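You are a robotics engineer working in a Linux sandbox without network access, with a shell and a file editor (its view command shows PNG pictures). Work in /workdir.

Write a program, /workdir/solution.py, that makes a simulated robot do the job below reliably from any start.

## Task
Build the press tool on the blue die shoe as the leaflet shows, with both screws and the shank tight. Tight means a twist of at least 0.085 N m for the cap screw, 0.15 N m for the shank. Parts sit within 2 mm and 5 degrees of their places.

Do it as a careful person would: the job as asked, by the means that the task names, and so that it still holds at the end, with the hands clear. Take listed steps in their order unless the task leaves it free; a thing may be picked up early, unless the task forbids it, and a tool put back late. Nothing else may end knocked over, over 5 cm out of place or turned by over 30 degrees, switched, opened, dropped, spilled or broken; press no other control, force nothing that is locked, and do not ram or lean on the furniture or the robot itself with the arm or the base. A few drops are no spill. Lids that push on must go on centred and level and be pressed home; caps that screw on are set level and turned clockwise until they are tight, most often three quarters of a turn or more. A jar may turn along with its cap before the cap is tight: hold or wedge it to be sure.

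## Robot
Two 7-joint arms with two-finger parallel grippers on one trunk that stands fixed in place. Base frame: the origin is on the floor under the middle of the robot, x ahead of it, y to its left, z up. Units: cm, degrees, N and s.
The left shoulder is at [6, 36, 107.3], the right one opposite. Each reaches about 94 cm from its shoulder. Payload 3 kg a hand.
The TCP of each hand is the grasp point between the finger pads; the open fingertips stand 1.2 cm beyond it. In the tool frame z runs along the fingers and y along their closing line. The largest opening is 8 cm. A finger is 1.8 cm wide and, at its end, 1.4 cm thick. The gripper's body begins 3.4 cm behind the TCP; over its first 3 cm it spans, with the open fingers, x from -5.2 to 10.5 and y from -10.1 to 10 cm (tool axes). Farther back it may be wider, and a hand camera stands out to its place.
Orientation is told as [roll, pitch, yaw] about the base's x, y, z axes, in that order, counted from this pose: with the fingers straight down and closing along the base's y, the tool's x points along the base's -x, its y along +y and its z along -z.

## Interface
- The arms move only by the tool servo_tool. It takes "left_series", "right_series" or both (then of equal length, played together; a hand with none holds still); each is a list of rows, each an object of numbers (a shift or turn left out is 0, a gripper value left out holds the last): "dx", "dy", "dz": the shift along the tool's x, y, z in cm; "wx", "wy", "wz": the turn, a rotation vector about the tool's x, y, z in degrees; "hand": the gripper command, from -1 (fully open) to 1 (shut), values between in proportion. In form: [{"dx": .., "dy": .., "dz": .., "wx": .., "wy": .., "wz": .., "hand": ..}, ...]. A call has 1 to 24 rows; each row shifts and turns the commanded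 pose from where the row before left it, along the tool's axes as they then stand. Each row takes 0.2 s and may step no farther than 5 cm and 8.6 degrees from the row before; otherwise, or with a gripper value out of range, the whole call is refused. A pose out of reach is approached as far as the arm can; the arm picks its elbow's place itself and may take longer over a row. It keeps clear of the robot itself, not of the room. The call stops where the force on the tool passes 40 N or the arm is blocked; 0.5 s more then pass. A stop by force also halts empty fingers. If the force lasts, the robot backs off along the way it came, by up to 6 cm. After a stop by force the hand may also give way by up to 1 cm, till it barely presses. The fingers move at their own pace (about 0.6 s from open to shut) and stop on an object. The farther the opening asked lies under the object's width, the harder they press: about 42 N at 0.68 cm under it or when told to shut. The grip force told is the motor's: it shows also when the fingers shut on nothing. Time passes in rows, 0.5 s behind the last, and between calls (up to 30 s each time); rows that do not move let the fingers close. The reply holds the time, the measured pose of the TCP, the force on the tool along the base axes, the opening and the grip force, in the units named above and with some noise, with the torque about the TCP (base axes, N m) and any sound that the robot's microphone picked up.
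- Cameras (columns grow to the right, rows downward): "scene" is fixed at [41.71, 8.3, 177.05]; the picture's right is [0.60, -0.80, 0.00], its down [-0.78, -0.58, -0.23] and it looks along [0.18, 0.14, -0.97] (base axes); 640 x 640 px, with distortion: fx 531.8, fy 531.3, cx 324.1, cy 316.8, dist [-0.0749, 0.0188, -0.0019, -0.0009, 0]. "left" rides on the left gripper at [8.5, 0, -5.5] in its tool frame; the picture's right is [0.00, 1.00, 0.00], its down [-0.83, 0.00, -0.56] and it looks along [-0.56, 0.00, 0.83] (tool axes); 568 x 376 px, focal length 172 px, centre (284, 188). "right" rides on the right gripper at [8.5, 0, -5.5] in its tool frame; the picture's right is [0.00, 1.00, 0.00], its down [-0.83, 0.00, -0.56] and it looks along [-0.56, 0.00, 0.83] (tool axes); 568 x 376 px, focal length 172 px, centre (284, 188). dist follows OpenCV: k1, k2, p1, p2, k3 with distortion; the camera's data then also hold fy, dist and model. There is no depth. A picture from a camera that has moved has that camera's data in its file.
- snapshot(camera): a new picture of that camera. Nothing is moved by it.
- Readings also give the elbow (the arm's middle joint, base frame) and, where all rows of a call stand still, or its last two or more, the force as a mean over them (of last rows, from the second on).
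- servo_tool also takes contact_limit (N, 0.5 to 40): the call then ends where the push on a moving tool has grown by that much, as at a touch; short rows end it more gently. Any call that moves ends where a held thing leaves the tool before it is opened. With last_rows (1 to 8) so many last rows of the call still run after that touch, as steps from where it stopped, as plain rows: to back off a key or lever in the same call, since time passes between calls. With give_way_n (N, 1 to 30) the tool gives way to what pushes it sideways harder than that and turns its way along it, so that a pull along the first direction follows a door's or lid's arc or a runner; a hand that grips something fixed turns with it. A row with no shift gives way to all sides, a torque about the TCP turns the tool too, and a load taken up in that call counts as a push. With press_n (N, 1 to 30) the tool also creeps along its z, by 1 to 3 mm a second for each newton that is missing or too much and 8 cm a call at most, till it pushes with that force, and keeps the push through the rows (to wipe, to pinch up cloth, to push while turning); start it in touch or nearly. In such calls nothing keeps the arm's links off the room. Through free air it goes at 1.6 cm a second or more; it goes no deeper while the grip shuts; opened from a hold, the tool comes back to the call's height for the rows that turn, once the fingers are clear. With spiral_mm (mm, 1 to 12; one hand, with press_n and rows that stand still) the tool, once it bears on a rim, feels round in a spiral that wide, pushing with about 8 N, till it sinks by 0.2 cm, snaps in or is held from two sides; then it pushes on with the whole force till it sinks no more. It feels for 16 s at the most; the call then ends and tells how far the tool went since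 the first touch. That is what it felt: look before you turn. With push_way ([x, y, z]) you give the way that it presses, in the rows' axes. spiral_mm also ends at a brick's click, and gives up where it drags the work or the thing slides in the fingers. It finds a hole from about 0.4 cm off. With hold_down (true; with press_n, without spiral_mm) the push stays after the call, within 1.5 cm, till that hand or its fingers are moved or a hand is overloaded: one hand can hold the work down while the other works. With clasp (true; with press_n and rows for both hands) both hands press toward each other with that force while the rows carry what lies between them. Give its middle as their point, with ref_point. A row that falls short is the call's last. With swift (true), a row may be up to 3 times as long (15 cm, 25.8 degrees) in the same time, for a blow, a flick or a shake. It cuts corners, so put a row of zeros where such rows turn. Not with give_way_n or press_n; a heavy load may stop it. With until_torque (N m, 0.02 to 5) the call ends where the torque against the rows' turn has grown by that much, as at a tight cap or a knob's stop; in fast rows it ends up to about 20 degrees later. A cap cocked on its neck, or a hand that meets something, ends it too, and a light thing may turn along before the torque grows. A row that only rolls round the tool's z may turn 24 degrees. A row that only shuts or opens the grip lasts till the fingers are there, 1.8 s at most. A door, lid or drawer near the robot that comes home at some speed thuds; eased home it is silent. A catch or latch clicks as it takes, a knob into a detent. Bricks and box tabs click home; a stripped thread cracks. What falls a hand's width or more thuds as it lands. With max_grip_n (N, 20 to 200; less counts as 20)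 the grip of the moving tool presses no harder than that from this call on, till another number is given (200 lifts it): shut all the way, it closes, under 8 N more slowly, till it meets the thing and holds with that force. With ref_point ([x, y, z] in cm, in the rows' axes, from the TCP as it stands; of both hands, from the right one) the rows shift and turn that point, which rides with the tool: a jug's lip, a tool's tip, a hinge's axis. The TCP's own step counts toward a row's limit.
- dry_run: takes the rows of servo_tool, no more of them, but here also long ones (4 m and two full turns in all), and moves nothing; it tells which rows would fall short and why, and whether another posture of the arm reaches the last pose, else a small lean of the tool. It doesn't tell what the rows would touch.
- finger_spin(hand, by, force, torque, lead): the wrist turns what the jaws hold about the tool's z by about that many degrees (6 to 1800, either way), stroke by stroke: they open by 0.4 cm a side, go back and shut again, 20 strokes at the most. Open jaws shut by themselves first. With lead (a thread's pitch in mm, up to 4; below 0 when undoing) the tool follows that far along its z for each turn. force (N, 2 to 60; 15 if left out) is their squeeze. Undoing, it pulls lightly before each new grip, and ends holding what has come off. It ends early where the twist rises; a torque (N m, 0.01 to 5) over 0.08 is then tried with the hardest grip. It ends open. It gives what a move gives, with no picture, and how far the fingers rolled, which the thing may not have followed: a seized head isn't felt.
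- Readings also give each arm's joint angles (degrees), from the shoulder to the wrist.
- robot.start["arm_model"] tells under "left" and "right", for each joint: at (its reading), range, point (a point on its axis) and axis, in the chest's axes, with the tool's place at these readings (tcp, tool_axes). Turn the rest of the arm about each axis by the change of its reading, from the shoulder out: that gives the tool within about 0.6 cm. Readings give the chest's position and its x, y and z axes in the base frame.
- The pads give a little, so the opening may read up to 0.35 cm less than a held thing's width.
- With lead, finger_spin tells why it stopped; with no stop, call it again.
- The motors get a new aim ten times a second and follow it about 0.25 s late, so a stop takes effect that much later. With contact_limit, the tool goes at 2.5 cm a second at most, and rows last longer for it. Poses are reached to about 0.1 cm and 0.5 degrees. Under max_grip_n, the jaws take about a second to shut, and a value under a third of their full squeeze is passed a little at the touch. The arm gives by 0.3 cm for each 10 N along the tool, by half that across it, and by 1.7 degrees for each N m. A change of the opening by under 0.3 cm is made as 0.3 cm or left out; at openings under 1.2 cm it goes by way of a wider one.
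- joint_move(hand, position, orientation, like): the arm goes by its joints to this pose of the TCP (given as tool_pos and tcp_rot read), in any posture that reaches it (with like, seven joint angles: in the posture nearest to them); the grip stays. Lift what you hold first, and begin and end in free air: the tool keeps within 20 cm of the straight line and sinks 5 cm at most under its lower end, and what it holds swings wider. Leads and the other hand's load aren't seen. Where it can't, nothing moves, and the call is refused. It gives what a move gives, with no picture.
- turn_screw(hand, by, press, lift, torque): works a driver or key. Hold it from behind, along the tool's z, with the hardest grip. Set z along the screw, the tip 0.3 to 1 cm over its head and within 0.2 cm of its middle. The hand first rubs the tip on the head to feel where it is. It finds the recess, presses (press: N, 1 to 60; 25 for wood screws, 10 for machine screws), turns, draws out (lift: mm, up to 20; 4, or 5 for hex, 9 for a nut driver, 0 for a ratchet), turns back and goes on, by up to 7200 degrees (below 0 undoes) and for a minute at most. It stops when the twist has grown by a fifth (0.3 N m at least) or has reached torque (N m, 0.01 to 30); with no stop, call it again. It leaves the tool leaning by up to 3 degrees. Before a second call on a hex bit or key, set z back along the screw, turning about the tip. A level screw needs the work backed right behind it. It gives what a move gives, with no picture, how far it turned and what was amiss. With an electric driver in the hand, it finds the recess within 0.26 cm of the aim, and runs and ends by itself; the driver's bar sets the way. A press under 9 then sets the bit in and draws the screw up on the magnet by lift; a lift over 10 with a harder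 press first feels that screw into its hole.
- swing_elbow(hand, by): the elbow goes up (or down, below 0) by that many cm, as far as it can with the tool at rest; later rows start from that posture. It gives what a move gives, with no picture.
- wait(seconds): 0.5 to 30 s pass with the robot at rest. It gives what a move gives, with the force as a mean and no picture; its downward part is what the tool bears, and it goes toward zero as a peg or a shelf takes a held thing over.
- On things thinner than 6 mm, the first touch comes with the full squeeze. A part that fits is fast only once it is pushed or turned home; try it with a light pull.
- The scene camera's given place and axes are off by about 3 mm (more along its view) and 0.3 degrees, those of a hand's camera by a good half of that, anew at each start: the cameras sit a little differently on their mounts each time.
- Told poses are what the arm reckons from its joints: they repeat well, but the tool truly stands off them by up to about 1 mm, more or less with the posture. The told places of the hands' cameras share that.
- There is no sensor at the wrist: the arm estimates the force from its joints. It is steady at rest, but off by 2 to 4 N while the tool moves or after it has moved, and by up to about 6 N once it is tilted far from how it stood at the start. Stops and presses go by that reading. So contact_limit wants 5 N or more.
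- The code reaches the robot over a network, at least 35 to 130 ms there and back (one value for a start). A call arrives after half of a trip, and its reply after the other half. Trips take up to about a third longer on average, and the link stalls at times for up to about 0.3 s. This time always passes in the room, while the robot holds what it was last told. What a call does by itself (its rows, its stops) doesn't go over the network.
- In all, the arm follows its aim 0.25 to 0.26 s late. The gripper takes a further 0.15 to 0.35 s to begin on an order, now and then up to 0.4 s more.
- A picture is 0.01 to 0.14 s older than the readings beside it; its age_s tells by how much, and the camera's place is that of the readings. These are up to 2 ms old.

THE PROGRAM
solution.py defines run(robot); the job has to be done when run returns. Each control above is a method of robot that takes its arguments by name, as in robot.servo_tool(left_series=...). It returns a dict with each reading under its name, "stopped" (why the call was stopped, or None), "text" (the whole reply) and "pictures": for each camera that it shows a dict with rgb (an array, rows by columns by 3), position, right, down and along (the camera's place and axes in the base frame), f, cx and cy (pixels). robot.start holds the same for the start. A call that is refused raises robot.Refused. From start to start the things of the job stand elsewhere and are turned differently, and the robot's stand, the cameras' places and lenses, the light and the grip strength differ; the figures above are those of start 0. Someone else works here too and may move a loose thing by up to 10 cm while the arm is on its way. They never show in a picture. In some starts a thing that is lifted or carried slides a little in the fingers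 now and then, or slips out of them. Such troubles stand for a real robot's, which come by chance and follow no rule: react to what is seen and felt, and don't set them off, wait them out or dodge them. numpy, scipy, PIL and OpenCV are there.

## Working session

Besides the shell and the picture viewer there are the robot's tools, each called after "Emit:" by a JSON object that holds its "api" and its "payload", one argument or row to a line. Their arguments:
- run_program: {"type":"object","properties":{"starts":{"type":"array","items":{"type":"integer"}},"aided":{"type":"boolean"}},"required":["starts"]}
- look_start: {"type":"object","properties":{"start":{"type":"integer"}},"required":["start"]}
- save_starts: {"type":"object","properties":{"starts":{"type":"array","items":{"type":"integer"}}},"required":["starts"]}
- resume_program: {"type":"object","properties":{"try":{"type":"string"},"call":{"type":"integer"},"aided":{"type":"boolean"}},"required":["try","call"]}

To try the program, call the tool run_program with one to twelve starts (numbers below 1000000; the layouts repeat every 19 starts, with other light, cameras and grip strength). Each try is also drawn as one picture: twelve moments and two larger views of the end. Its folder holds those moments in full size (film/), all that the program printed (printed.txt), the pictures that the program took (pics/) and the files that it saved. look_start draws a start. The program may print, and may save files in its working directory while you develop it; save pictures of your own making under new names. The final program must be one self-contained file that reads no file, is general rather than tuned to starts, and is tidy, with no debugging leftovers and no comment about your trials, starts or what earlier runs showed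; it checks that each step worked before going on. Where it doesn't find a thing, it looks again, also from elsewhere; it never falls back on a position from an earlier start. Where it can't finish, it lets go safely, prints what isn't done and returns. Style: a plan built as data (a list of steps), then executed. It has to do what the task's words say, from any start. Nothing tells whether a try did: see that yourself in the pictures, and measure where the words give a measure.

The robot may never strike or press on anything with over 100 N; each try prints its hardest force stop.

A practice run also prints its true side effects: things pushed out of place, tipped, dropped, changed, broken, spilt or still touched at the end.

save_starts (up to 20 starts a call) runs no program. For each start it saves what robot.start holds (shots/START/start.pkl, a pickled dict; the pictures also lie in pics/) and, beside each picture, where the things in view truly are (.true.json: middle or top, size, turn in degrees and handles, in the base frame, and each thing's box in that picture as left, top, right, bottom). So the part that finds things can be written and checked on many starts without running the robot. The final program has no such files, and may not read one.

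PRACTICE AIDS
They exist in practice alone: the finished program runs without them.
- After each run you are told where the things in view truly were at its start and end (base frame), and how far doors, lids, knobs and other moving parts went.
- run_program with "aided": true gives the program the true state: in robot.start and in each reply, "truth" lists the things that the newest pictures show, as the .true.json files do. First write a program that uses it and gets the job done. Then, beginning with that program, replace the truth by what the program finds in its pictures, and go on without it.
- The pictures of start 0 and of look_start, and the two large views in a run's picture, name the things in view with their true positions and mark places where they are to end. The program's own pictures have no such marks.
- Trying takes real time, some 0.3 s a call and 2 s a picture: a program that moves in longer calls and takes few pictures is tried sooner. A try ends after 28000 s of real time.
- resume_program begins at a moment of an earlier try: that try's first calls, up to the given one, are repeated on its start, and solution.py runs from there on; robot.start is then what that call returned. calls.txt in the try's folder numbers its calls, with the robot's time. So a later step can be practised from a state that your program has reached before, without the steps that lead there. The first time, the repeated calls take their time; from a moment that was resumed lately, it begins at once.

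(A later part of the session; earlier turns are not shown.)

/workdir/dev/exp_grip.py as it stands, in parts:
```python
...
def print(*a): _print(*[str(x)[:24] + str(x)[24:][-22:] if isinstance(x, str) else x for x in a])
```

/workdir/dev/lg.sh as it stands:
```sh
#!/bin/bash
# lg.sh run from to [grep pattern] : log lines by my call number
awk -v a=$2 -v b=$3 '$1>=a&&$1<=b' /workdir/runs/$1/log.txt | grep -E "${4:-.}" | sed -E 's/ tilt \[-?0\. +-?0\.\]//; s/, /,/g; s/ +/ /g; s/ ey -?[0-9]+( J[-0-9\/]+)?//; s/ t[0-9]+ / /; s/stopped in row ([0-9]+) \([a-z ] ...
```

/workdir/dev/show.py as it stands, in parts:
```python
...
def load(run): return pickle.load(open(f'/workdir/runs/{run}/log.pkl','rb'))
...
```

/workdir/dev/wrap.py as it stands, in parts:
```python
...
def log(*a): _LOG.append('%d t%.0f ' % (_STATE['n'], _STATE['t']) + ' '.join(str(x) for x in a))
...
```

Emit:
{"api": "run_program", "payload": {
  "starts": [44,49,56,57,58,59,60,61],
  "aided": true
}}

```text
start 44: the program ran to its end; ended at 2536 s after 1539 calls; force stops 0; side effects: none; picture: runs/031_start44/film.png
truly, at the start (base frame, cm): guide pillar middle [54.3, 24.7, 79.3], turned -89.0 degrees; die bush middle [69.7, -3.1, 75.1], turned -24.0 degrees; die spring middle [55.5, 4.1, 75.5], turned -103.0 degrees; punch middle [54.4, 20.2, 77.3], turned -89.0 degrees; guide pillar middle [49.5, 24.6, 79.3], turned -89.0 degrees; die bush middle [72.3, -15.1, 75.1], turned 129.0 degrees; die spring middle [67.3, 24.3, 75.5], turned 25.0 degrees; punch middle [49.6, 20.1, 77.3], turned -89.0 degrees; stripper plate middle [48.2, -33.1, 75.8], turned -108.0 degrees; punch plate middle [55.1, -35.4, 76.0], turned -108.0 degrees; clamp bridge middle [61.9, -37.7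, 76.3], turned -108.0 degrees; cap screw middle [54.5, 16.2, 76.7], turned -89.0 degrees; cap screw middle [49.7, 16.1, 76.7], turned -89.0 degrees; shank middle [52.2, 11.1, 77.6], turned -89.0 degrees; white tool block middle [52.0, 17.1, 75.3], turned -89.0 degrees; hex driver middle [74.8, -33.0, 80.9], turned -111.0 degrees
truly, at the end (base frame, cm): guide pillar middle [61.0, -6.8, 79.0], turned -124.0 degrees; die spring middle [61.0, -6.8, 80.0], turned -103.0 degrees; punch middle [61.0, -11.6, 80.7], turned -112.0 degrees; guide pillar middle [61.0, -19.2, 79.0], turned -124.0 degrees; die spring middle [61.0, -19.2, 80.0], turned 1.0 degrees; punch middle [61.0, -14.6, 80.7], turned -109.0 degrees; stripper plate middle [61.0, -13.0, 78.1], turned -89.0 degrees; punch plate middle [61.0, -13.1, 82.1], turned -90.0 degrees; clamp bridge middle [61.0, -13.0, 83.6], turned -90.0 degrees; cap screw middle [61.0, -9.4, 83.6], turned -151.0 degrees; cap screw middle [61.1, -16.8, 83.6], turned -153.0 degrees; shank middle [61.0, -13.0, 85.6], turned -116.0 degrees; wheel guard middle [65.0, 73.0, 85.6], turned -90.0 degrees; new wheel middle [60.0, 52.0, 75.6], turned -90.0 degrees; worn wheel middle [65.0, 73.0, 83.0], turned -90.0 degrees; hex driver middle [75.0, -32.9, 80.9], turned -80.0 degrees
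143 left die bush: the left stopped in row 9 (left hand): the held thing left the tool
200 left die bush: the left stopped in row 7 (left hand): the held thing left the tool
243 left die bush: the die bush does not go in
249 left die bush: the left stopped in row 7 (left hand): the held thing left the tool
277 left die bush: the die bush is no longer where it was
355 left die bush: the left stopped in row 4 (left hand): the held thing left the tool
443 left die bush: the left stopped in row 13 (left hand): the held thing left the tool
599 left die bush: the left stopped in row 12 (left hand): the held thing left the tool
776 stripper plate: the right DROP
961 punch plate: the right DROP
1312 tighten the left cap screw: the right DROP
1452 shank: the right DROP
1536 The press tool is built.
1539 END pi0.0 pi0.0 bu? bu? pl0.0y1 sp0.0 sp0.0 pl0.1y0 pu0.1 pu0.1 br0.0y0 sc0.1 sc0.2 sh0.0

start 49: the program ran to its end; ended at 3135 s after 1714 calls; force stops 0; side effects: none; picture: runs/031_start49/film.png
truly, at the start (base frame, cm): guide pillar middle [69.5, 39.9, 79.3], turned -74.0 degrees; die bush middle [75.2, -4.7, 75.1], turned -127.0 degrees; die spring middle [49.1, 8.8, 75.5], turned 61.0 degrees; punch middle [70.7, 35.5, 77.3], turned -74.0 degrees; guide pillar middle [64.9, 38.5, 79.3], turned -74.0 degrees; die bush middle [54.2, 16.8, 75.1], turned -138.0 degrees; die spring middle [49.7, 32.1, 75.5], turned 51.0 degrees; punch middle [66.1, 34.2, 77.3], turned -74.0 degrees; stripper plate middle [52.3, -18.7, 75.8], turned -100.0 degrees; punch plate middle [59.4, -19.9, 76.0], turned -100.0 degrees; clamp bridge middle [66.5, -21.2, 76.3], turned -100.0 degrees; cap screw middle [71.9, 31.7, 76.7], turned -74.0 degrees; cap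 screw middle [67.3, 30.4, 76.7], turned -74.0 degrees; shank middle [71.0, 26.2, 77.6], turned -74.0 degrees; new wheel middle [65.0, 67.0, 75.6], turned -90.0 degrees; white tool block middle [69.3, 32.0, 75.3], turned -74.0 degrees
truly, at the end (base frame, cm): guide pillar middle [66.0, 8.3, 79.0], turned -109.0 degrees; die spring middle [66.0, -4.0, 80.0], turned 42.0 degrees; guide pillar middle [66.0, -4.1, 79.0], turned -102.0 degrees; die spring middle [66.0, 8.4, 80.0], turned 31.0 degrees; stripper plate middle [66.0, 2.1, 78.1], turned -90.0 degrees; punch plate middle [66.0, 2.3, 82.1], turned -90.0 degrees; clamp bridge middle [66.0, 2.3, 83.6], turned -90.0 degrees; cap screw middle [66.0, -1.4, 83.6], turned -130.0 degrees; cap screw middle [66.0, 6.0, 83.6], turned -169.0 degrees; shank middle [71.0, 26.2, 77.6], turned -74.0 degrees; new wheel middle [65.0, 67.0, 75.6], turned -90.0 degrees; wooden rest middle [59.4, -19.9, 74.7], turned -100.0 degrees; driver stand middle [80.5, -22.3, 76.0], turned -59.0 degrees; wheel guard middle [70.0, 88.0, 85.6], turned -90.0 degrees; white tool block middle [69.3, 32.0, 75.3], turned -74.0 degrees; worn wheel middle [70.0, 88.0, 83.0], turned -90.0 degrees
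213 stripper plate: the right DROP
435 left punch: the left DROP
715 left cap screw: the left DROP
901 tighten the left cap screw: the right DROP
1065 tighten the left cap screw: the hex driver is not in its stand
1132 tighten the left cap screw: the hex driver is not in its stand
1196 tighten the left cap screw: the hex driver is not in its stand
1261 tighten the left cap screw: the hex driver is not in its stand
1325 tighten the left cap screw: the hex driver is not in its stand
1389 tighten the left cap screw: the hex driver is not in its stand
1453 tighten the left cap screw: the hex driver is not in its stand
1517 tighten the left cap screw: the hex driver is not in its stand
1581 tighten the left cap screw: the hex driver is not in its stand
1645 tighten the left cap screw: the hex driver is not in its stand
1709 tighten the left cap screw: the hex driver is not in its stand
1711 Not done: tighten the left cap screw; tighten the right cap screw; put the hex driver back; shank; run down the shank; tighten the shank; square up the tool
1714 END pi0.1/2 pi0.1/2 bu0.0 bu0.0 pl0.1/180y0 sp0.2 sp0.2 pl0.3y0 pu0.2 pu0.3 br0.3y0 sc0.3 sc0.3 sh26.0

start 56: the program ran to its end; ended at 2080 s after 1236 calls; force stops 0; side effects: none; picture: runs/031_start56/film.png
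truly, at the start (base frame, cm): guide pillar middle [64.2, 24.7, 79.3], turned -101.0 degrees; die bush middle [79.3, 4.9, 75.1], turned -60.0 degrees; die spring middle [82.3, -9.5, 75.5], turned 44.0 degrees; punch middle [63.3, 20.3, 77.3], turned -101.0 degrees; guide pillar middle [59.5, 25.7, 79.3], turned -101.0 degrees; die bush middle [78.0, 23.2, 75.1], turned -120.0 degrees; die spring middle [77.8, -2.8, 75.5], turned -82.0 degrees; punch middle [58.6, 21.2, 77.3], turned -101.0 degrees; stripper plate middle [59.7, -34.5, 75.8], turned -86.0 degrees; punch plate middle [66.9, -34.0, 76.0], turned -86.0 degrees; clamp bridge middle [74.1, -33.5, 76.3], turned -86.0 degrees; cap screw middle [62.6, 16.4, 76.7], turned -101.0 degrees; cap screw middle [57.9, 17.3, 76.7], turned -101.0 degrees; shank middle [59.3, 11.9, 77.6], turned -101.0 degrees; white tool block middle [60.4, 17.8, 75.3], turned -101.0 degrees; wooden rest middle [66.9, -34.0, 74.7], turned -86.0 degrees
truly, at the end (base frame, cm): guide pillar middle [71.0, -14.2, 79.0], turned -79.0 degrees; die spring middle [71.0, -14.2, 80.0], turned -56.0 degrees; guide pillar middle [71.0, -1.8, 79.0], turned -124.0 degrees; die spring middle [71.0, -1.8, 80.0], turned -12.0 degrees; stripper plate middle [71.0, -8.0, 78.1], turned -89.0 degrees; punch plate middle [71.0, -8.0, 82.1], turned -90.0 degrees; clamp bridge middle [71.0, -8.0, 83.6], turned -90.0 degrees; cap screw middle [71.0, -4.3, 83.6], turned -153.0 degrees; cap screw middle [71.0, -11.7, 83.6], turned -153.0 degrees; shank middle [71.0, -8.0, 85.6], turned -88.0 degrees; new wheel middle [70.0, 57.0, 75.6], turned -90.0 degrees; wooden rest middle [66.9, -34.0, 74.7], turned -86.0 degrees; wheel guard middle [75.0, 78.0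, 85.6], turned -90.0 degrees; worn wheel middle [75.0, 78.0, 83.0], turned -90.0 degrees; hex driver middle [83.9, -28.7, 80.9], turned -84.0 degrees; driver stand middle [83.9, -28.4, 76.0], turned -84.0 degrees
135 left die bush: the left stopped in row 10 (left hand): the held thing left the tool
255 stripper plate: the right stopped in row 5 (right hand): the held thing left the tool
470 left punch: the left DROP
509 right punch: the left DROP
550 clamp bridge: the right DROP
724 clamp bridge: no grip is found for the clamp bridge
750 clamp bridge: the clamp bridge is not in the fingers
1144 shank: the left DROP
1233 The press tool is built.
1236 END pi0.0 pi0.0 bu? bu? pl0.0y1 sp0.0 sp0.0 pl0.0y0 pu? pu? br0.0y0 sc0.0 sc0.0 sh0.0

start 57: the program ran to its end; ended at 1311 s after 831 calls; force stops 0; side effects: none; picture: runs/031_start57/film.png
truly, at the start (base frame, cm): guide pillar middle [57.5, 43.9, 79.3], turned -85.0 degrees; die bush middle [51.7, 11.9, 75.1], turned 88.0 degrees; die spring middle [82.4, 13.4, 75.5], turned 114.0 degrees; punch middle [57.8, 39.4, 77.3], turned -85.0 degrees; guide pillar middle [52.7, 43.5, 79.3], turned -85.0 degrees; die bush middle [60.2, 19.7, 75.1], turned 7.0 degrees; die spring middle [74.3, 20.2, 75.5], turned 88.0 degrees; punch middle [53.0, 39.0, 77.3], turned -85.0 degrees; stripper plate middle [53.4, -15.1, 75.8], turned -91.0 degrees; punch plate middle [60.6, -15.2, 76.0], turned -91.0 degrees; clamp bridge middle [67.8, -15.3, 76.3], turned -91.0 degrees; cap screw middle [58.1, 35.4, 76.7], turned -85.0 degrees; cap screw middle [53.4, 35.0, 76.7], turned -85.0 degrees; shank middle [56.1, 30.2, 77.6], turned -85.0 degrees; white tool block middle [55.7, 36.2, 75.3], turned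 -85.0 degrees; wooden rest middle [60.6, -15.2, 74.7], turned -91.0 degrees
truly, at the end (base frame, cm): guide pillar middle [66.0, 0.8, 79.0], turned -128.0 degrees; die spring middle [66.0, 0.8, 80.0], turned 65.0 degrees; punch middle [65.9, 5.5, 80.7], turned -39.0 degrees; guide pillar middle [65.9, 13.2, 79.0], turned -122.0 degrees; die spring middle [65.9, 13.2, 80.0], turned 88.0 degrees; punch middle [65.9, 8.5, 80.7], turned -108.0 degrees; stripper plate middle [66.0, 7.0, 78.1], turned -90.0 degrees; punch plate middle [65.9, 7.0, 82.1], turned -90.0 degrees; clamp bridge middle [53.8, 7.0, 74.9], turned 180.0 degrees; cap screw middle [58.1, 35.4, 76.7], turned -85.0 degrees; cap screw middle [53.4, 35.0, 76.7], turned -85.0 degrees; shank middle [56.1, 30.2, 77.6], turned -85.0 degrees; hex driver middle [81.0, -21.4, 80.9], turned -95.0 degrees; wooden rest middle [60.6, -15.2, 74.7], turned -91.0 degrees; new wheel middle [65.0, 72.0, 75.6], turned -90.0 degrees; white tool block middle [55.7, 36.2, 75.3], turned -85.0 degrees
129 left die bush: the die bush is no longer where it was
169 left die bush: the left stopped in row 4 (left hand): the held thing left the tool
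499 right punch: the left DROP
535 clamp bridge: the right DROP
593 clamp bridge: the clamp bridge does not go in
596 clamp bridge: the right stopped in row 11 (right hand): the held thing left the tool
659 clamp bridge: the clamp bridge does not go in
674 clamp bridge: the clamp bridge does not go in
689 clamp bridge: the clamp bridge does not go in
698 clamp bridge: the left stopped in row 20 (left hand): the held thing left the tool
756 clamp bridge: the clamp bridge does not go in
770 clamp bridge: the clamp bridge does not go in
784 clamp bridge: the clamp bridge does not go in
798 clamp bridge: the clamp bridge does not go in
812 clamp bridge: the clamp bridge does not go in
828 Not done: clamp bridge; left cap screw; right cap screw; line up the bridge; run down the left cap screw; run down the right cap screw; tighten the left cap screw; tighten the right cap screw; put the hex driver back; shank; run down the shank; tighten the shank; square up the tool
831 END pi0.1 pi0.0 bu? bu? pl0.0y0 sp0.1 sp0.0 pl0.1y0 pu0.1 pu0.1 br15.0/180y-90 sc26.8 sc33.8 sh26.4

start 58: the program ran to its end; ended at 1728 s after 1078 calls; force stops 0; side effects: none; picture: runs/031_start58/film.png
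truly, at the start (base frame, cm): guide pillar middle [66.1, 29.0, 79.3], turned -104.0 degrees; die bush middle [61.9, 40.3, 75.1], turned 64.0 degrees; die spring middle [81.5, 27.1, 75.5], turned -108.0 degrees; punch middle [65.0, 24.6, 77.3], turned -104.0 degrees; guide pillar middle [61.5, 30.2, 79.3], turned -104.0 degrees; die bush middle [47.6, 0.9, 75.1], turned 65.0 degrees; die spring middle [51.7, 9.4, 75.5], turned -118.0 degrees; punch middle [60.4, 25.8, 77.3], turned -104.0 degrees; stripper plate middle [48.8, -33.4, 75.8], turned -84.0 degrees; punch plate middle [56.0, -32.6, 76.0], turned -84.0 degrees; clamp bridge middle [63.1, -31.9, 76.3], turned -84.0 degrees; cap screw middle [64.0, 20.7, 76.7], turned -104.0 degrees; cap screw middle [59.4, 21.9, 76.7], turned -104.0 degrees; shank middle [60.5, 16.5, 77.6], turned -104.0 degrees; hex driver middle [68.8, -16.2, 80.9], turned -128.0 degrees; wooden rest middle [56.0, -32.6, 74.7], turned -84.0 degrees
truly, at the end (base frame, cm): guide pillar middle [61.0, 3.2, 79.0], turned -124.0 degrees; die spring middle [61.0, -9.2, 80.0], turned -136.0 degrees; guide pillar middle [61.0, -9.2, 79.0], turned -124.0 degrees; die spring middle [61.0, 3.2, 80.0], turned -142.0 degrees; stripper plate middle [61.0, -3.0, 78.1], turned -90.0 degrees; punch plate middle [60.9, -3.0, 82.1], turned -90.0 degrees; clamp bridge middle [61.0, -3.0, 83.6], turned -90.0 degrees; cap screw middle [60.9, -6.7, 83.6], turned -152.0 degrees; cap screw middle [60.9, 0.7, 83.6], turned 112.0 degrees; shank middle [61.0, -3.0, 85.6], turned -118.0 degrees; new wheel middle [60.0, 62.0, 75.6], turned -90.0 degrees; wooden rest middle [56.0, -32.6, 74.7], turned -84.0 degrees; hex driver middle [69.1, -16.0, 80.9],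 turned -128.0 degrees; wheel guard middle [65.0, 83.0, 85.6], turned -90.0 degrees; worn wheel middle [65.0, 83.0, 83.0], turned -90.0 degrees; driver stand middle [69.0, -16.3, 76.0], turned -128.0 degrees
133 left die bush: the left stopped in row 4 (left hand): the held thing left the tool
177 left die bush: the left stopped in row 16 (left hand): the held thing left the tool
515 clamp bridge: the right DROP
550 left cap screw: the right DROP
1021 square up the tool: the bridge does not sit truly over the die shoe
1075 The press tool is built.
1078 END pi0.0 pi0.0 bu? bu? pl0.0y0 sp0.0 sp0.0 pl0.1y0 pu? pu? br0.0y0 sc0.1 sc0.1 sh0.0

start 59: the program ran to its end; ended at 2238 s after 1409 calls; force stops 0; side effects: none; picture: runs/031_start59/film.png
truly, at the start (base frame, cm): guide pillar middle [73.9, 20.8, 79.3], turned -84.0 degrees; die bush middle [82.3, 20.9, 75.1], turned -146.0 degrees; die spring middle [84.7, -5.3, 75.5], turned -151.0 degrees; punch middle [74.4, 16.3, 77.3], turned -84.0 degrees; guide pillar middle [69.2, 20.3, 79.3], turned -84.0 degrees; die bush middle [62.9, -7.8, 75.1], turned -120.0 degrees; die spring middle [84.7, -20.7, 75.5], turned 178.0 degrees; punch middle [69.6, 15.8, 77.3], turned -84.0 degrees; stripper plate middle [59.1, -36.8, 75.8], turned -84.0 degrees; punch plate middle [66.3, -36.1, 76.0], turned -84.0 degrees; clamp bridge middle [73.4, -35.3, 76.3], turned -84.0 degrees; cap screw middle [74.8, 12.4, 76.7], turned -84.0 degrees; cap screw middle [70.1, 11.9, 76.7], turned -84.0 degrees; shank middle [73.0, 7.1, 77.6], turned -84.0 degrees; wooden rest middle [66.3, -36.1, 74.7], turned -84.0 degrees; white tool block middle [72.3, 13.1, 75.3], turned -84.0 degrees
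truly, at the end (base frame, cm): guide pillar middle [71.0, -6.8, 79.0], turned -121.0 degrees; die spring middle [71.0, -6.8, 80.0], turned 90.0 degrees; punch middle [74.4, 16.3, 77.3], turned -84.0 degrees; guide pillar middle [71.0, -19.2, 79.0], turned -79.0 degrees; die spring middle [71.0, -19.2, 80.0], turned -142.0 degrees; punch middle [77.2, -11.1, 75.7], turned 51.0 degrees; stripper plate middle [71.0, -13.0, 78.1], turned -90.0 degrees; punch plate middle [71.0, -13.0, 82.1], turned -90.0 degrees; clamp bridge middle [73.5, -35.3, 76.3], turned -84.0 degrees; cap screw middle [74.8, 12.4, 76.7], turned -84.0 degrees; cap screw middle [70.1, 11.9, 76.7], turned -84.0 degrees; shank middle [73.0, 7.1, 77.6], turned -84.0 degrees; new wheel middle [70.0, 52.0, 75.6], turned -90.0 degrees; wheel guard middle [75.0, 73.0, 85.6], turned -90.0 degrees; hex driver middle [84.8, -43.1, 80.9], turned -53.0 degrees; wooden rest middle [66.3, -36.1, 74.7], turned -84.0 degrees
189 left die bush: the die bush does not go in
450 left punch: the left DROP
542 left punch: the punch is nowhere to be seen
634 left punch: the punch is nowhere to be seen
723 left punch: the punch is nowhere to be seen
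817 left punch: the punch cannot be reached where it is
912 left punch: the punch cannot be reached where it is
1009 left punch: the punch cannot be reached where it is
1103 left punch: the punch cannot be reached where it is
1202 left punch: the punch cannot be reached where it is
1293 left punch: the punch cannot be reached where it is
1392 left punch: the punch cannot be reached where it is
1402 left punch: the punch cannot be reached where it is
1406 Not done: left punch; right punch; clamp bridge; left cap screw; right cap screw; line up the bridge; run down the left cap screw; run down the right cap screw; tighten the left cap screw; tighten the right cap screw; put the hex driver back; shank; run down the shank; tighten the shank; square up the tool
1409 END pi0.0 pi0.0 bu? bu? pl0.0y0 sp0.0 sp0.0 pl0.0y0 pu8.0/57 pu8.7/57 br23.6y6 sc22.3 sc29.4 sh21.7

start 60: the program ran to its end; ended at 2197 s after 1356 calls; force stops 0; side effects: none; picture: runs/031_start60/film.png
truly, at the start (base frame, cm): guide pillar middle [57.2, 28.9, 79.3], turned -118.0 degrees; die bush middle [64.7, 47.9, 75.1], turned -113.0 degrees; die spring middle [73.3, 8.1, 75.5], turned 178.0 degrees; punch middle [55.0, 24.9, 77.3], turned -118.0 degrees; guide pillar middle [52.9, 31.2, 79.3], turned -118.0 degrees; die bush middle [72.1, 21.9, 75.1], turned -126.0 degrees; die spring middle [73.1, -4.5, 75.5], turned -126.0 degrees; punch middle [50.8, 27.2, 77.3], turned -118.0 degrees; stripper plate middle [48.8, -25.3, 75.8], turned -68.0 degrees; punch plate middle [55.4, -22.6, 76.0], turned -68.0 degrees; clamp bridge middle [62.1, -19.9, 76.3], turned -68.0 degrees; cap screw middle [53.1, 21.4, 76.7], turned -118.0 degrees; cap screw middle [48.9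, 23.7, 76.7], turned -118.0 degrees; shank middle [48.6, 18.2, 77.6], turned -118.0 degrees; hex driver middle [76.5, -19.7, 80.9], turned -80.0 degrees; driver stand middle [76.6, -19.6, 76.0], turned -80.0 degrees
truly, at the end (base frame, cm): guide pillar middle [61.0, -4.2, 79.0], turned 124.0 degrees; die spring middle [61.0, 8.2, 80.0], turned 85.0 degrees; guide pillar middle [61.0, 8.2, 79.0], turned -101.0 degrees; die spring middle [61.0, -4.2, 80.0], turned -101.0 degrees; stripper plate middle [61.0, 2.0, 78.1], turned -89.0 degrees; punch plate middle [61.0, 2.0, 82.1], turned -90.0 degrees; clamp bridge middle [61.0, 2.0, 83.6], turned -90.0 degrees; cap screw middle [61.0, -1.7, 83.6], turned -171.0 degrees; cap screw middle [61.0, 5.7, 83.6], turned 164.0 degrees; shank middle [61.0, 2.0, 85.6], turned 146.0 degrees; new wheel middle [60.0, 67.0, 75.6], turned -90.0 degrees; hex driver middle [76.6, -19.6, 80.9], turned -80.0 degrees; wooden rest middle [55.4, -22.6, 74.7], turned -68.0 degrees; driver stand middle [76.6, -19.6, 76.0], turned -80.0 degrees; wheel guard middle [65.0, 88.0, 85.6], turned -90.0 degrees; worn wheel middle [65.0, 88.0, 83.0], turned -90.0 degrees
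60 left guide pillar: the left DROP
150 right guide pillar: the left DROP
362 stripper plate: the right DROP
433 stripper plate: the stripper plate is no longer where it was
507 left die spring: the left DROP
588 punch plate: the right DROP
717 right punch: the left DROP
806 left cap screw: the left DROP
859 right cap screw: the cap screw is not seen in its place
972 right cap screw: the cap screw is no longer where it was
1269 shank: the left DROP
1353 The press tool is built.
1356 END pi0.0 pi0.0 bu? bu? pl0.0y1 sp0.0 sp0.0 pl0.0y0 pu0.0 pu0.0 br0.0y0 sc0.0 sc0.0 sh0.0

start 61: the program ran to its end; ended at 1459 s after 874 calls; force stops 0; side effects: none; picture: runs/031_start61/film.png
truly, at the start (base frame, cm): guide pillar middle [56.9, 23.3, 79.3], turned -80.0 degrees; die bush middle [77.5, 27.1, 75.1], turned -74.0 degrees; die spring middle [48.9, -8.2, 75.5], turned 117.0 degrees; punch middle [57.6, 18.8, 77.3], turned -80.0 degrees; guide pillar middle [52.1, 22.5, 79.3], turned -80.0 degrees; die bush middle [53.6, -15.5, 75.1], turned 5.0 degrees; die spring middle [68.9, 15.6, 75.5], turned -125.0 degrees; punch middle [52.9, 18.0, 77.3], turned -80.0 degrees; stripper plate middle [56.1, -33.9, 75.8], turned -80.0 degrees; punch plate middle [63.2, -32.7, 76.0], turned -80.0 degrees; clamp bridge middle [70.3, -31.5, 76.3], turned -80.0 degrees; cap screw middle [58.3, 14.9, 76.7], turned -80.0 degrees; cap screw middle [53.5, 14.1, 76.7], turned -80.0 degrees; shank middle [56.7, 9.5, 77.6], turned -80.0 degrees; wooden rest middle [63.2, -32.7, 74.7], turned -80.0 degrees; white tool block middle [55.7, 15.5, 75.3], turned -80.0 degrees
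truly, at the end (base frame, cm): guide pillar middle [66.0, -6.8, 79.0], turned -146.0 degrees; die spring middle [66.0, -6.8, 80.0], turned 127.0 degrees; guide pillar middle [66.0, -19.2, 79.0], turned -124.0 degrees; die spring middle [66.0, -19.2, 80.0], turned -136.0 degrees; stripper plate middle [66.0, -13.0, 78.1], turned -89.0 degrees; punch plate middle [66.0, -12.9, 82.1], turned -90.0 degrees; clamp bridge middle [66.0, -13.0, 83.6], turned -90.0 degrees; cap screw middle [66.0, -9.2, 83.6], turned -141.0 degrees; cap screw middle [66.0, -16.6, 83.6], turned -153.0 degrees; shank middle [66.0, -13.0, 85.6], turned -5.0 degrees; hex driver middle [73.5, -46.7, 80.9], turned -76.0 degrees; wheel guard middle [70.0, 73.0, 85.6], turned -90.0 degrees; new wheel middle [65.0, 52.0, 75.6], turned -90.0 degrees; worn wheel middle [70.0, 73.0, 83.0], turned -90.0 degrees; driver stand middle [73.3, -47.0, 76.0], turned -76.0 degrees; wooden rest middle [63.2, -32.7, 74.7], turned -80.0 degrees
64 left guide pillar: the left DROP
435 right punch: the right DROP
480 clamp bridge: the clamp bridge does not go in
771 shank: the left DROP
871 The press tool is built.
874 END pi0.0 pi0.0 bu? bu? pl0.0y1 sp0.0 sp0.0 pl0.1y0 pu? pu? br0.0y0 sc0.1 sc0.1 sh0.0
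```

```bash
cd /workdir; W=210 dev/lg.sh 031_start49 895 1010 | grep -v "look_around" | head -60
```

```text
895 fit sight<sight_loose driver stand [895] [ 80.47 -22.36 74. ] yaw 31.5 moved [-0.01 -0.01 0. ] sup 0.98 TRUE err [-0.03 -0.06 0. ] y-59.0 t0
895 fit sight_leaning<sight_loose hex driver [895] [ 80.5 -22.31 74.56] yaw 54.0 tilt [-0.8 -1.7] moved [0.02 0.05 0.01] sup 0.89 TRUE err [ 0.01 0.01 -0.05] y-59.0 t2
895 fit sight<sight_loose driver stand [889,892] [ 80.49 -22.3 74. ] yaw 31.1 moved [0.01 0.05 0. ] sup 0.98 TRUE err [-0.01 -0. 0. ] y-59.0 t0
895 fit sight_leaning<sight_loose hex driver [889,892] [ 80.51 -22.25 74.57] yaw 53.5 tilt [-0.8 -2.1] moved [0.02 0.06 0.02] sup 0.68 TRUE err [ 0.02 0.02 -0.03] y-59.0 t2
896 feel<take r contact=8 [80.34,-22.61,84.92] [0.9,-2.2,53.6] F [0.2,-0.1,0.3] Tz -0.07 w 3.67 0.2 
897 fingers<take r [80.33,-22.6,84.9] [0.9,-2.2,53.6] F [0.0,0.2,0.6] Tz -0.08 w 2.72 43.5 
898 feel<take r contact=18 [80.31,-22.77,88.87] [0.9,-2.2,53.6] F [-0.2,0.3,-0.8] Tz -0.04 w 2.72 44.0 
899 move<travel r [80.32,-22.81,99.99] [0.9,-2.2,53.6] F [0.3,0.3,-0.8] Tz -0.15 w 2.72 43.9 
901 move<travel r [69.62,-1.44,100.0] [0.2,-0.7,13.5] F [0.7,0.1,-0.2] Tz 0.06 w 0.0 31.9 
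901 PRINT tighten the left cap screw: the right DROP
902 fingers<recover r [69.61,-1.44,100.0] [0.2,-0.7,13.5] F [0.7,0.0,-0.3] Tz 0.05 w 0.0 32.0 
903 fingers<let_go r [69.61,-1.44,100.0] [0.2,-0.7,13.5] F [0.7,0.1,-0.1] Tz 0.07 w 0.82 0.1 
904 back_off<let_go r [69.61,-1.47,103.45] [0.2,-0.7,13.5] F [1.0,0.0,0.3] Tz -0.03 w 0.82 0.1 
905 move<travel r [69.58,-1.46,104.58] [0.2,-0.7,13.5] F [0.3,0.6,-0.1] Tz -0.26 w 0.82 0.0 
906 move<travel r [69.68,-1.39,104.52] [-0.2,0.0,-31.8] F [-0.1,0.3,-0.4] Tz 0.01 w 7.99 0.0 
914 LOCATE hex driver [908,911,914] spread 16.0 score 0.63 [86.15 -4.6 75.43] tilt 90 TRUE err [ 0.05 -0. 0.03] y14.0 t90
915 move<travel r [69.67,-1.39,109.46] [0.0,-0.2,-161.7] F [0.5,0.7,0.3] Tz 0.15 w 7.99 0.0 
916 unskew<travel r [69.64,-1.35,109.47] [-0.1,-0.2,-161.7] F [0.4,0.7,-0.3] Tz -0.03 w 7.99 0.0 
917 move<travel r [79.66,-7.21,99.87] [0.1,-0.2,-168.6] F [0.3,1.0,0.6] Tz 0.0 w 7.99 0.0 
925 LOCATE hex driver [919,922,925] spread 3.0 score 0.67 [86.07 -4.67 75.43] tilt 90 TRUE err [-0.03 -0.07 0.03] y14.0 t90
926 move<travel r [77.48,-8.05,109.47] [0.0,0.0,-38.6] F [0.8,0.9,0.2] Tz 0.0 w 7.99 0.0 
927 unskew<travel r [77.49,-8.09,109.43] [-0.1,0.0,-38.7] F [0.7,0.2,-0.3] Tz 0.02 w 7.99 0.1 
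928 move<travel r [69.51,-1.34,104.53] [0.1,0.2,-31.2] F [0.4,0.8,-0.4] Tz 0.03 w 7.99 0.0 
936 LOCATE hex driver [930,933,936] spread 3.0 score 0.64 [69.19 -0.03 77.83] tilt 90 TRUE err [-16.91 4.57 2.43] y14.0 t90
937 move<travel r [69.62,-1.47,104.52] [0.0,0.3,-161.6] F [-0.6,0.4,0.6] Tz -0.12 w 7.99 0.0 
945 LOCATE hex driver [939,942,945] spread 34 score 0.64 [86.13 -4.63 75.43] tilt 90 TRUE err [ 0.03 -0.03 0.03] y14.0 t90
946 move<travel r [79.59,-7.17,99.9] [0.1,-0.2,-38.5] F [0.7,0.4,0.2] Tz 0.08 w 7.99 0.0 
954 LOCATE hex driver [948,951,954] spread 3.0 score 0.67 [86.08 -4.68 75.43] tilt 90 TRUE err [-0.02 -0.08 0.03] y14.0 t90
955 move<travel r [79.47,-6.73,99.89] [0.1,0.0,-168.2] F [-0.8,-0.7,0.6] Tz 0.07 w 7.99 0.0 
963 LOCATE hex driver [957,960,963] spread 3.0 score 0.68 [86.08 -4.71 75.43] tilt 90 TRUE err [-0.02 -0.11 0.03] y14.0 t90
964 move<travel r [78.69,-6.99,104.5] [0.2,-0.2,-38.3] F [0.7,-0.8,-0.4] Tz 0.06 w 7.99 0.1 
965 move<travel r [69.47,-1.45,104.48] [0.1,-0.1,-31.5] F [0.3,0.2,0.4] Tz 0.02 w 7.99 0.0 
973 LOCATE hex driver [967,970,973] spread 3.0 score 0.60 [69.06 -0.51 77.83] tilt 90 TRUE err [-17.04 4.09 2.43] y14.0 t90
974 unskew<travel r [69.48,-1.47,104.49] [0.1,-0.4,-161.7] F [0.6,0.0,-0.8] Tz 0.11 w 7.99 0.1 
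975 move<travel r [86.18,-12.05,104.6] [0.0,-24.5,34.5] F [0.3,0.3,2.0] Tz 0.19 w 0.0 33.5 
976 move<travel r [88.27,-13.27,79.86] [0.1,-27.2,13.9] F [0.1,-0.2,0.4] Tz 0.05 w 0.0 33.7 
977 feel<push r contact=8 [88.31,-13.39,75.79] [0.1,-27.2,13.9] F [1.3,0.1,1.5] Tz 0.01 w 0.0 34.1 
978 feel<push r contact=10 [87.2,-8.99,75.76] [0.1,-27.2,13.9] F [-0.1,-0.7,1.9] Tz 0.03 w 0.0 34.3 
979 back_off<push r [87.33,-9.6,76.8] [0.2,-27.2,13.9] F [0.9,0.3,0.3] Tz 0.11 w 0.0 34.2 
980 move<travel r [87.36,-9.61,83.19] [0.1,-27.2,13.9] F [0.8,0.2,1.6] Tz 0.15 w 0.0 33.9 
981 move<travel r [79.09,-4.56,83.25] [-0.1,0.2,-36.5] F [0.3,1.2,0.4] Tz 0.02 w 7.99 0.0 
989 LOCATE hex driver [983,986,989] spread 3.0 score 0.75 [85.34 -1.62 75.43] tilt 90 TRUE err [-0.06 -0.02 0.03] y13.0 t90
990 move<travel r [79.06,-4.55,90.24] [0.1,0.0,-166.7] F [1.4,0.6,-0.3] Tz 0.02 w 7.99 0.0 
991 move<travel r [86.92,-9.91,90.19] [0.3,-24.8,27.9] F [0.0,1.3,1.3] Tz -0.13 w 0.0 34.0 
992 move<travel r [87.58,-10.29,79.77] [0.1,-26.8,14.1] F [0.5,-0.3,0.5] Tz 0.13 w 0.0 34.3 
993 feel<push r contact=8 [87.54,-10.25,75.83] [0.1,-26.8,14.1] F [-0.1,-0.1,0.8] Tz 0.16 w 0.0 33.9 
994 feel<push r contact=10 [86.45,-5.9,75.86] [0.0,-26.8,14.1] F [0.4,0.5,0.6] Tz -0.01 w 0.0 34.6 
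995 back_off<push r [86.58,-6.52,76.79] [0.1,-26.8,14.1] F [0.6,0.3,-0.2] Tz -0.05 w 0.0 33.7 
996 move<travel r [86.48,-6.52,105.02] [0.1,-26.9,14.1] F [-0.2,0.9,1.0] Tz 0.06 w 0.0 34.4 
997 unskew<travel r [86.46,-6.55,105.03] [0.1,-26.8,13.9] F [0.0,0.3,0.0] Tz -0.14 w 0.0 34.6 
998 move<travel r [58.16,-38.29,104.89] [-0.1,0.0,0.3] F [1.4,0.3,-0.2] Tz -0.01 w 0.0 33.7 
999 unskew<travel l [51.97,55.95,105.05] [-0.2,0.0,-0.2] F [0.0,1.4,0.8] Tz -0.06 w 7.99 0.0 
1000 move<travel l [78.8,3.86,83.77] [0.0,-0.1,36.1] F [0.1,0.2,0.9] Tz -0.01 w 7.99 0.0 
1001 move<travel l [78.8,3.87,83.77] [0.0,-0.1,36.1] F [0.3,0.4,0.7] Tz -0.1 w 7.99 0.2 
1009 LOCATE hex driver [1003,1006,1009] spread 3.0 score 0.77 [84.59 1.34 75.43] tilt 90 TRUE err [-0.01 -0.16 0.03] y14.0 t90
1010 move<travel l [77.55,4.48,105.01] [-0.1,0.1,166.2] F [-0.2,0.2,1.2] Tz -0.1 w 7.99 0.0 
```

```bash
cd /workdir; W=200 dev/lg.sh 031_start57 535 600 'LOCATE|fit|PLAN|PRINT|touch|held|SLID' | head -40
```

```text
535 PRINT clamp bridge: the right DROP
544 fit sight<sight_built punch plate [541,544] [65.92 7.02 81.5 ] yaw -89.8 moved [-0.04 -0.01 0. ] sup 0.97 TRUE err [0.02 0.02 0. ] y-90.0 t0
544 fit sight_seated<relocate clamp bridge [541,544] [65.94 7.1 83.48] yaw -90.1 moved [0.02 0.08 0.78] sup 0.28 TRUE err [13.44 -1.5 9.48] y147.0 t180
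553 LOCATE clamp bridge [547,550,553] spread 16.0 score 0.89 [52.51 8.64 74.9 ] tilt 0 TRUE err [0.01 0.04 0. ] y147.0 t180
564 LOCATE clamp bridge [558,561,564] spread 3.0 score 0.95 [52.52 8.61 74.9 ] tilt 0 TRUE err [0.02 0.01 0. ] y147.0 t180
564 PLAN clamp bridge right cost 0.3 [52.81 8.41 75.7 ] yaw 147 lean -0 [65.98 6.64 84.4 ] yaw 90 lean -0
568 fit sight<sight_loose clamp bridge [568] [52.47 8.65 74. ] yaw -33.3 moved [-0.05 0.04 0. ] sup 0.80 TRUE err [-0.03 0.05 0. ] y147.0 t180
577 fit sight<sight_loose clamp bridge [577] [52.48 8.66 74. ] yaw -33.3 moved [0.01 0.01 0. ] sup 0.67 TRUE err [-0.02 0.06 0. ] y147.0 t180
577 fit sight<sight_loose clamp bridge [571,574] [52.52 8.64 74. ] yaw -33.5 moved [ 0.05 -0.03 0. ] sup 0.73 TRUE err [0.02 0.04 0. ] y147.0 t180
587 held clamp bridge [0. 0. 0.] [0. 0. 0.] TRUE err [-0.05 -0.01 -0.01] y1.0 t180
587 fit check_load<bring clamp bridge [584,587] [66.37 6.69 86.07] yaw -179.3 tilt [-0. 0.1] moved [ 0.03 -0.01 0.08] sup 0.91 TRUE err [-0.03 -0.01 0.07] y1.0 t180
587 fit sight<sight_built punch plate [584,587] [65.92 7.08 81.5 ] yaw -89.8 moved [0. 0.06 0. ] sup 0.81 TRUE err [0.02 0.08 0. ] y-90.0 t0
592 feel<lower r contact=6 [65.94,6.71,85.17] [0.3,-0.1,90.3] F [-0.6,1.0,-1.7] Tz 0.08 w 3.59 23.3 !! r9: touch INMISS [0.01 0.02]
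593 PRINT clamp bridge: the clamp bridge does not go in
596 move<travel r [66.02,6.76,87.63] [-0.2,-0.3,11.2] F [-0.6,0.3,0.9] Tz 0.18 w 0.0 18.4 !! r11: the held thing left the tool
596 PRINT clamp bridge: the right r11: the held thing left the tool
```

```bash
cd /workdir; W=170 dev/lg.sh 031_start49 1010 1270 'LOCATE|PLAN|PRINT|feel<push|dry' | head -40; python3 dev/show.py 031_start57 /tmp/a.png 3 1 - raw 558 561 564 568 571 574; ls runs/031_start57/pics | sed -n 1,3p
```

```text
1015 feel<push r contact=8 [86.81,-7.33,75.83] [0.2,-26.9,14.2] F [0.3,0.3,1.1] Tz 0.04 w 0.0 34.0 
1016 feel<push r contact=10 [86.82,-5.51,76.35] [-0.1,-27.3,13.5] F [-0.5,-0.8,0.2] Tz -0.03 w 0.0 34.6 !! the right forearm leant on something,up to 43 N hardest press o
1028 LOCATE hex driver [1022,1025,1028] spread 3.0 score 0.72 [84.58 1.87 75.43] tilt 90 TRUE err [-0.02 -0.13 0.03] y15.0 t90
1038 LOCATE hex driver [1032,1035,1038] spread 16.0 score 0.71 [84.57 1.89 75.43] tilt 90 TRUE err [-0.03 -0.11 0.03] y15.0 t90
1047 LOCATE hex driver [1041,1044,1047] spread 3.0 score 0.75 [84.55 1.82 75.43] tilt 90 TRUE err [-0.05 -0.18 0.03] y15.0 t90
1051 feel<push l contact=8 [83.78,10.31,77.38] [0.0,-20.2,0.9] F [-0.2,-0.1,4.4] Tz -0.13 w 0.0 33.6 !! hardest press of base,trunk or arm so far: 43 N r7: touch
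1053 feel<push l contact=10 [83.82,2.96,77.61] [0.0,-20.1,0.9] F [0.1,1.4,3.5] Tz -0.03 w 0.0 33.8 !! hardest press of base,trunk or arm so far: 43 N
1065 LOCATE hex driver [1059,1062,1065] spread 3.0 score 0.75 [85.1 -4.46 75.43] tilt 90 TRUE err [-0. -0.06 0.03] y19.0 t90
1065 PRINT tighten the left cap screw: the hex driver is not in its stand
1069 feel<push r contact=8 [81.59,3.14,75.8] [-0.1,-20.0,20.1] F [0.2,-0.2,-0.5] Tz 0.06 w 0.0 33.6 !! hardest press of base,trunk or arm so far: 43 N
1070 feel<push r contact=10 [85.64,-7.89,75.75] [0.0,-20.0,20.1] F [1.6,0.1,0.0] Tz -0.01 w 0.0 33.9 !! hardest press of base,trunk or arm so far: 43 N
1071 feel<push r contact=10 [87.06,-12.04,75.71] [0.0,-20.0,20.1] F [1.1,1.4,0.3] Tz 0.11 w 0.0 34.0 !! hardest press of base,trunk or arm so far: 43 N
1082 LOCATE hex driver [1076,1079,1082] spread 3.0 score 0.89 [ 90.67 -18.87 75.43] tilt 90 TRUE err [-0.03 -0.07 0.03] y20.0 t90
1086 feel<push r contact=8 [89.24,-10.14,77.33] [-0.2,34.4,-174.4] F [0.7,0.1,2.5] Tz 0.27 w 0.0 31.5 !! hardest press of base,trunk or arm so far: 43 N r8: touch
1088 feel<push r contact=10 [89.62,-14.84,77.52] [-0.1,34.3,-174.3] F [1.0,1.2,2.9] Tz 0.24 w 0.0 31.8 !! hardest press of base,trunk or arm so far: 43 N
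1099 LOCATE hex driver [1093,1096,1099] spread 3.0 score 0.89 [ 90.77 -22.04 75.43] tilt 90 TRUE err [-0.03 -0.04 0.03] y22.0 t90
1104 feel<push r contact=8 [90.37,-13.19,75.85] [-0.1,34.0,-173.0] F [1.0,0.2,0.9] Tz 0.04 w 0.0 33.8 !! hardest press of base,trunk or arm so far: 43 N
1105 feel<push r contact=10 [90.97,-17.82,75.95] [0.1,34.0,-172.9] F [-0.9,1.7,4.8] Tz 0.1 w 0.0 34.1 !! hardest press of base,trunk or arm so far: 43 N
1117 LOCATE hex driver [1111,1114,1117] spread 3.0 score 0.88 [ 91.14 -25.56 75.43] tilt 90 TRUE err [-0.06 0.04 0.03] y22.0 t90
1120 feel<push r contact=8 [90.09,-33.53,75.79] [-0.1,20.3,172.4] F [1.0,-0.5,1.3] Tz -0.01 w 0.0 34.1 !! hardest press of base,trunk or arm so far: 43 N
1121 feel<push r contact=10 [90.66,-29.21,75.77] [-0.1,20.3,172.4] F [0.5,0.7,0.7] Tz -0.01 w 0.0 34.0 !! hardest press of base,trunk or arm so far: 43 N
1132 LOCATE hex driver [1126,1129,1132] spread 3.0 score 0.89 [ 91.2 -25.53 75.43] tilt 90 TRUE err [ 0. -0.03 0.03] y23.0 t90
1132 PRINT tighten the left cap screw: the hex driver is not in its stand
1137 feel<push r contact=8 [90.26,-33.53,75.61] [0.1,20.1,172.9] F [0.4,-0.4,0.5] Tz 0.15 w 0.0 32.0 !! hardest press of base,trunk or arm so far: 43 N
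1138 feel<push r contact=10 [90.69,-29.25,75.69] [0.1,20.1,173.4] F [1.2,-0.1,0.3] Tz 0.19 w 0.0 31.3 !! hardest press of base,trunk or arm so far: 43 N
1149 LOCATE hex driver [1143,1146,1149] spread 3.0 score 0.92 [ 91.19 -25.6 75.43] tilt 90 TRUE err [-0.01 -0.1 0.03] y23.0 t90
1153 feel<push r contact=8 [90.89,-34.26,75.8] [-0.3,42.0,172.9] F [0.8,-0.7,1.9] Tz 0.21 w 0.0 33.7 !! hardest press of base,trunk or arm so far: 43 N
1154 feel<push r contact=10 [91.45,-29.44,75.8] [-0.3,42.0,172.9] F [-0.4,-1.3,1.8] Tz -0.05 w 0.0 34.0 !! hardest press of base,trunk or arm so far: 43 N
1165 LOCATE hex driver [1159,1162,1165] spread 3.0 score 0.90 [ 91.59 -25.31 75.43] tilt 90 TRUE err [-0.01 -0.01 0.03] y30.0 t90
1169 feel<push r contact=8 [91.65,-33.57,75.68] [0.1,26.8,-179.3] F [0.8,-0.6,0.5] Tz 0.08 w 0.0 23.1 !! hardest press of base,trunk or arm so far: 43 N
1170 feel<push r contact=10 [91.68,-29.08,75.81] [0.1,26.9,-179.3] F [0.5,0.4,0.6] Tz -0.15 w 0.0 23.2 !! hardest press of base,trunk or arm so far: 43 N
1181 LOCATE hex driver [1175,1178,1181] spread 3.0 score 0.90 [ 91.74 -25.25 75.43] tilt 90 TRUE err [-0.06 -0.05 0.03] y32.0 t90
1184 feel<push r contact=8 [92.07,-33.47,75.84] [0.0,-26.9,2.1] F [0.8,-0.6,0.4] Tz 0.12 w 0.0 34.0 !! hardest press of base,trunk or arm so far: 43 N
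1185 feel<push r contact=10 [91.88,-29.0,75.75] [0.0,-26.9,2.2] F [0.3,-0.4,1.1] Tz 0.02 w 0.0 33.6 !! hardest press of base,trunk or arm so far: 43 N
1196 LOCATE hex driver [1190,1193,1196] spread 3.0 score 0.89 [ 91.85 -25.17 75.43] tilt 90 TRUE err [-0.05 -0.07 0.03] y33.0 t90
1196 PRINT tighten the left cap screw: the hex driver is not in its stand
1200 feel<push r contact=8 [93.08,-33.6,75.81] [0.3,34.1,-175.9] F [-0.1,0.4,1.8] Tz 0.13 w 0.0 33.8 !! hardest press of base,trunk or arm so far: 43 N
1201 feel<push r contact=10 [92.75,-28.83,75.81] [0.3,34.1,-175.9] F [0.9,-0.7,0.9] Tz 0.26 w 0.0 34.0 !! hardest press of base,trunk or arm so far: 43 N
1212 LOCATE hex driver [1206,1209,1212] spread 3.0 score 0.90 [ 92.24 -24.83 75.43] tilt 90 TRUE err [-0.06 -0.03 0.03] y42.0 t90
1217 feel<push r contact=8 [91.06,-30.91,75.74] [-0.4,34.3,161.6] F [0.0,-0.7,0.0] Tz 0.21 w 0.0 34.1 !! hardest press of base,trunk or arm so far: 43 N
000_left.json
000_left.png
000_right.json
```

View /tmp/a.png

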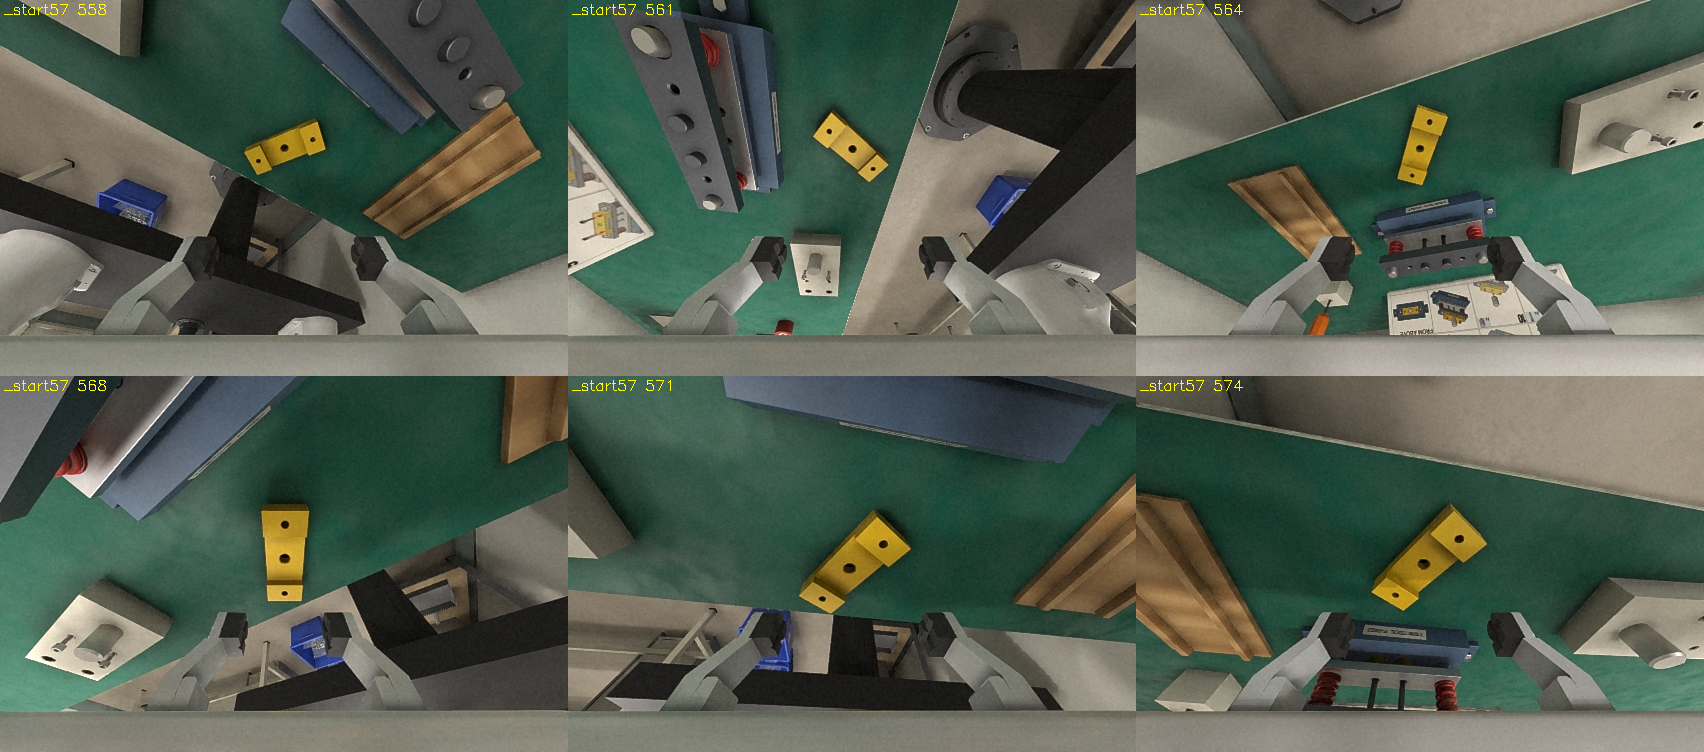

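```bash
cd /workdir; grep -E "^(101[0-9]) " runs/031_start49/log.txt | cut -c1-260; grep -l "leant" runs/0[23]*/log.txt; python3 - <<'EOF'
import pickle
d=pickle.load(open('/workdir/runs/031_start49/log.pkl','rb'))
print(d['steps'][-1]['leaflets'])
EOF
python3 dev/show.py 031_start49 /tmp/a.png 3 1 - raw 1022 1025 1028
```

```text
1010 t1739     move<travel l [77.55, 4.48, 105.01] [-0.1, 0.1, 166.2] F [-0.2, 0.2, 1.2] Tz -0.1 w 7.99 0.0 ey 25 J14/58/27 
1011 t1740     unskew<travel l [77.56, 4.49, 104.98] [-0.1, 0.1, 166.2] F [-0.1, 0.2, 0.2] Tz -0.03 w 7.99 0.2 ey 24 J22/56/4 
1012 t1746     move<travel l [53.0, 53.9, 105.06] [0.1, 0.1, -7.7] F [1.1, -0.7, -0.2] Tz 0.02 w 7.99 0.1 ey 39 J1/-6/-21 
1013 t1747     move<travel l [51.98, 56.04, 105.1] [0.1, 0.1, 0.0] F [1.3, 0.5, -0.1] Tz -0.08 w 7.99 0.1 ey 39 J0/-7/-22 
1014 t1752     move<travel r [86.78, -7.39, 79.88] [0.2, -26.9, 14.2] F [1.3, -0.3, 0.6] Tz 0.21 w 0.0 33.8 ey -24 J23/70/-6 
1015 t1754     feel<push r contact=8 [86.81, -7.33, 75.83] [0.2, -26.9, 14.2] F [0.3, 0.3, 1.1] Tz 0.04 w 0.0 34.0 ey -24 J22/77/-6 
1016 t1756     feel<push r contact=10 [86.82, -5.51, 76.35] [-0.1, -27.3, 13.5] F [-0.5, -0.8, 0.2] Tz -0.03 w 0.0 34.6 ey -23 J24/79/-7 !! the right forearm leant on something, up to 43 N hardest press of base, trunk or arm so far: 43 N stopped in row 8 (righ
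1017 t1757     back_off<push r [86.82, -5.82, 77.22] [-0.1, -27.3, 13.6] F [0.1, -0.3, 0.4] Tz -0.04 w 0.0 33.9 ey -23 J24/77/-7 !! the right forearm leant on something, up to 9 N hardest press of base, trunk or arm so far: 43 N
1018 t1760     move<travel r [86.81, -5.85, 105.06] [-0.1, -27.3, 13.6] F [-0.2, 0.5, 0.3] Tz -0.07 w 0.0 34.0 ey -24 J25/51/-7 !! hardest press of base, trunk or arm so far: 43 N
1019 t1763     move<travel r [58.06, -38.3, 105.08] [0.0, -0.2, 0.3] F [1.2, 1.3, -0.7] Tz -0.08 w 0.0 33.5 ey -37 J14/-3/-16 !! hardest press of base, trunk or arm so far: 43 N
runs/023_start20/log.txt
runs/024_start0/log.txt
runs/027_start41/log.txt
runs/031_start49/log.txt
[(array([84.51,  9.76, 74.  ]), array([[ 0.25881905,  0.96592583,  0.        ],
       [-0.96592583,  0.25881905,  0.        ],
       [ 0.        ,  0.        ,  1.        ]]))]
```

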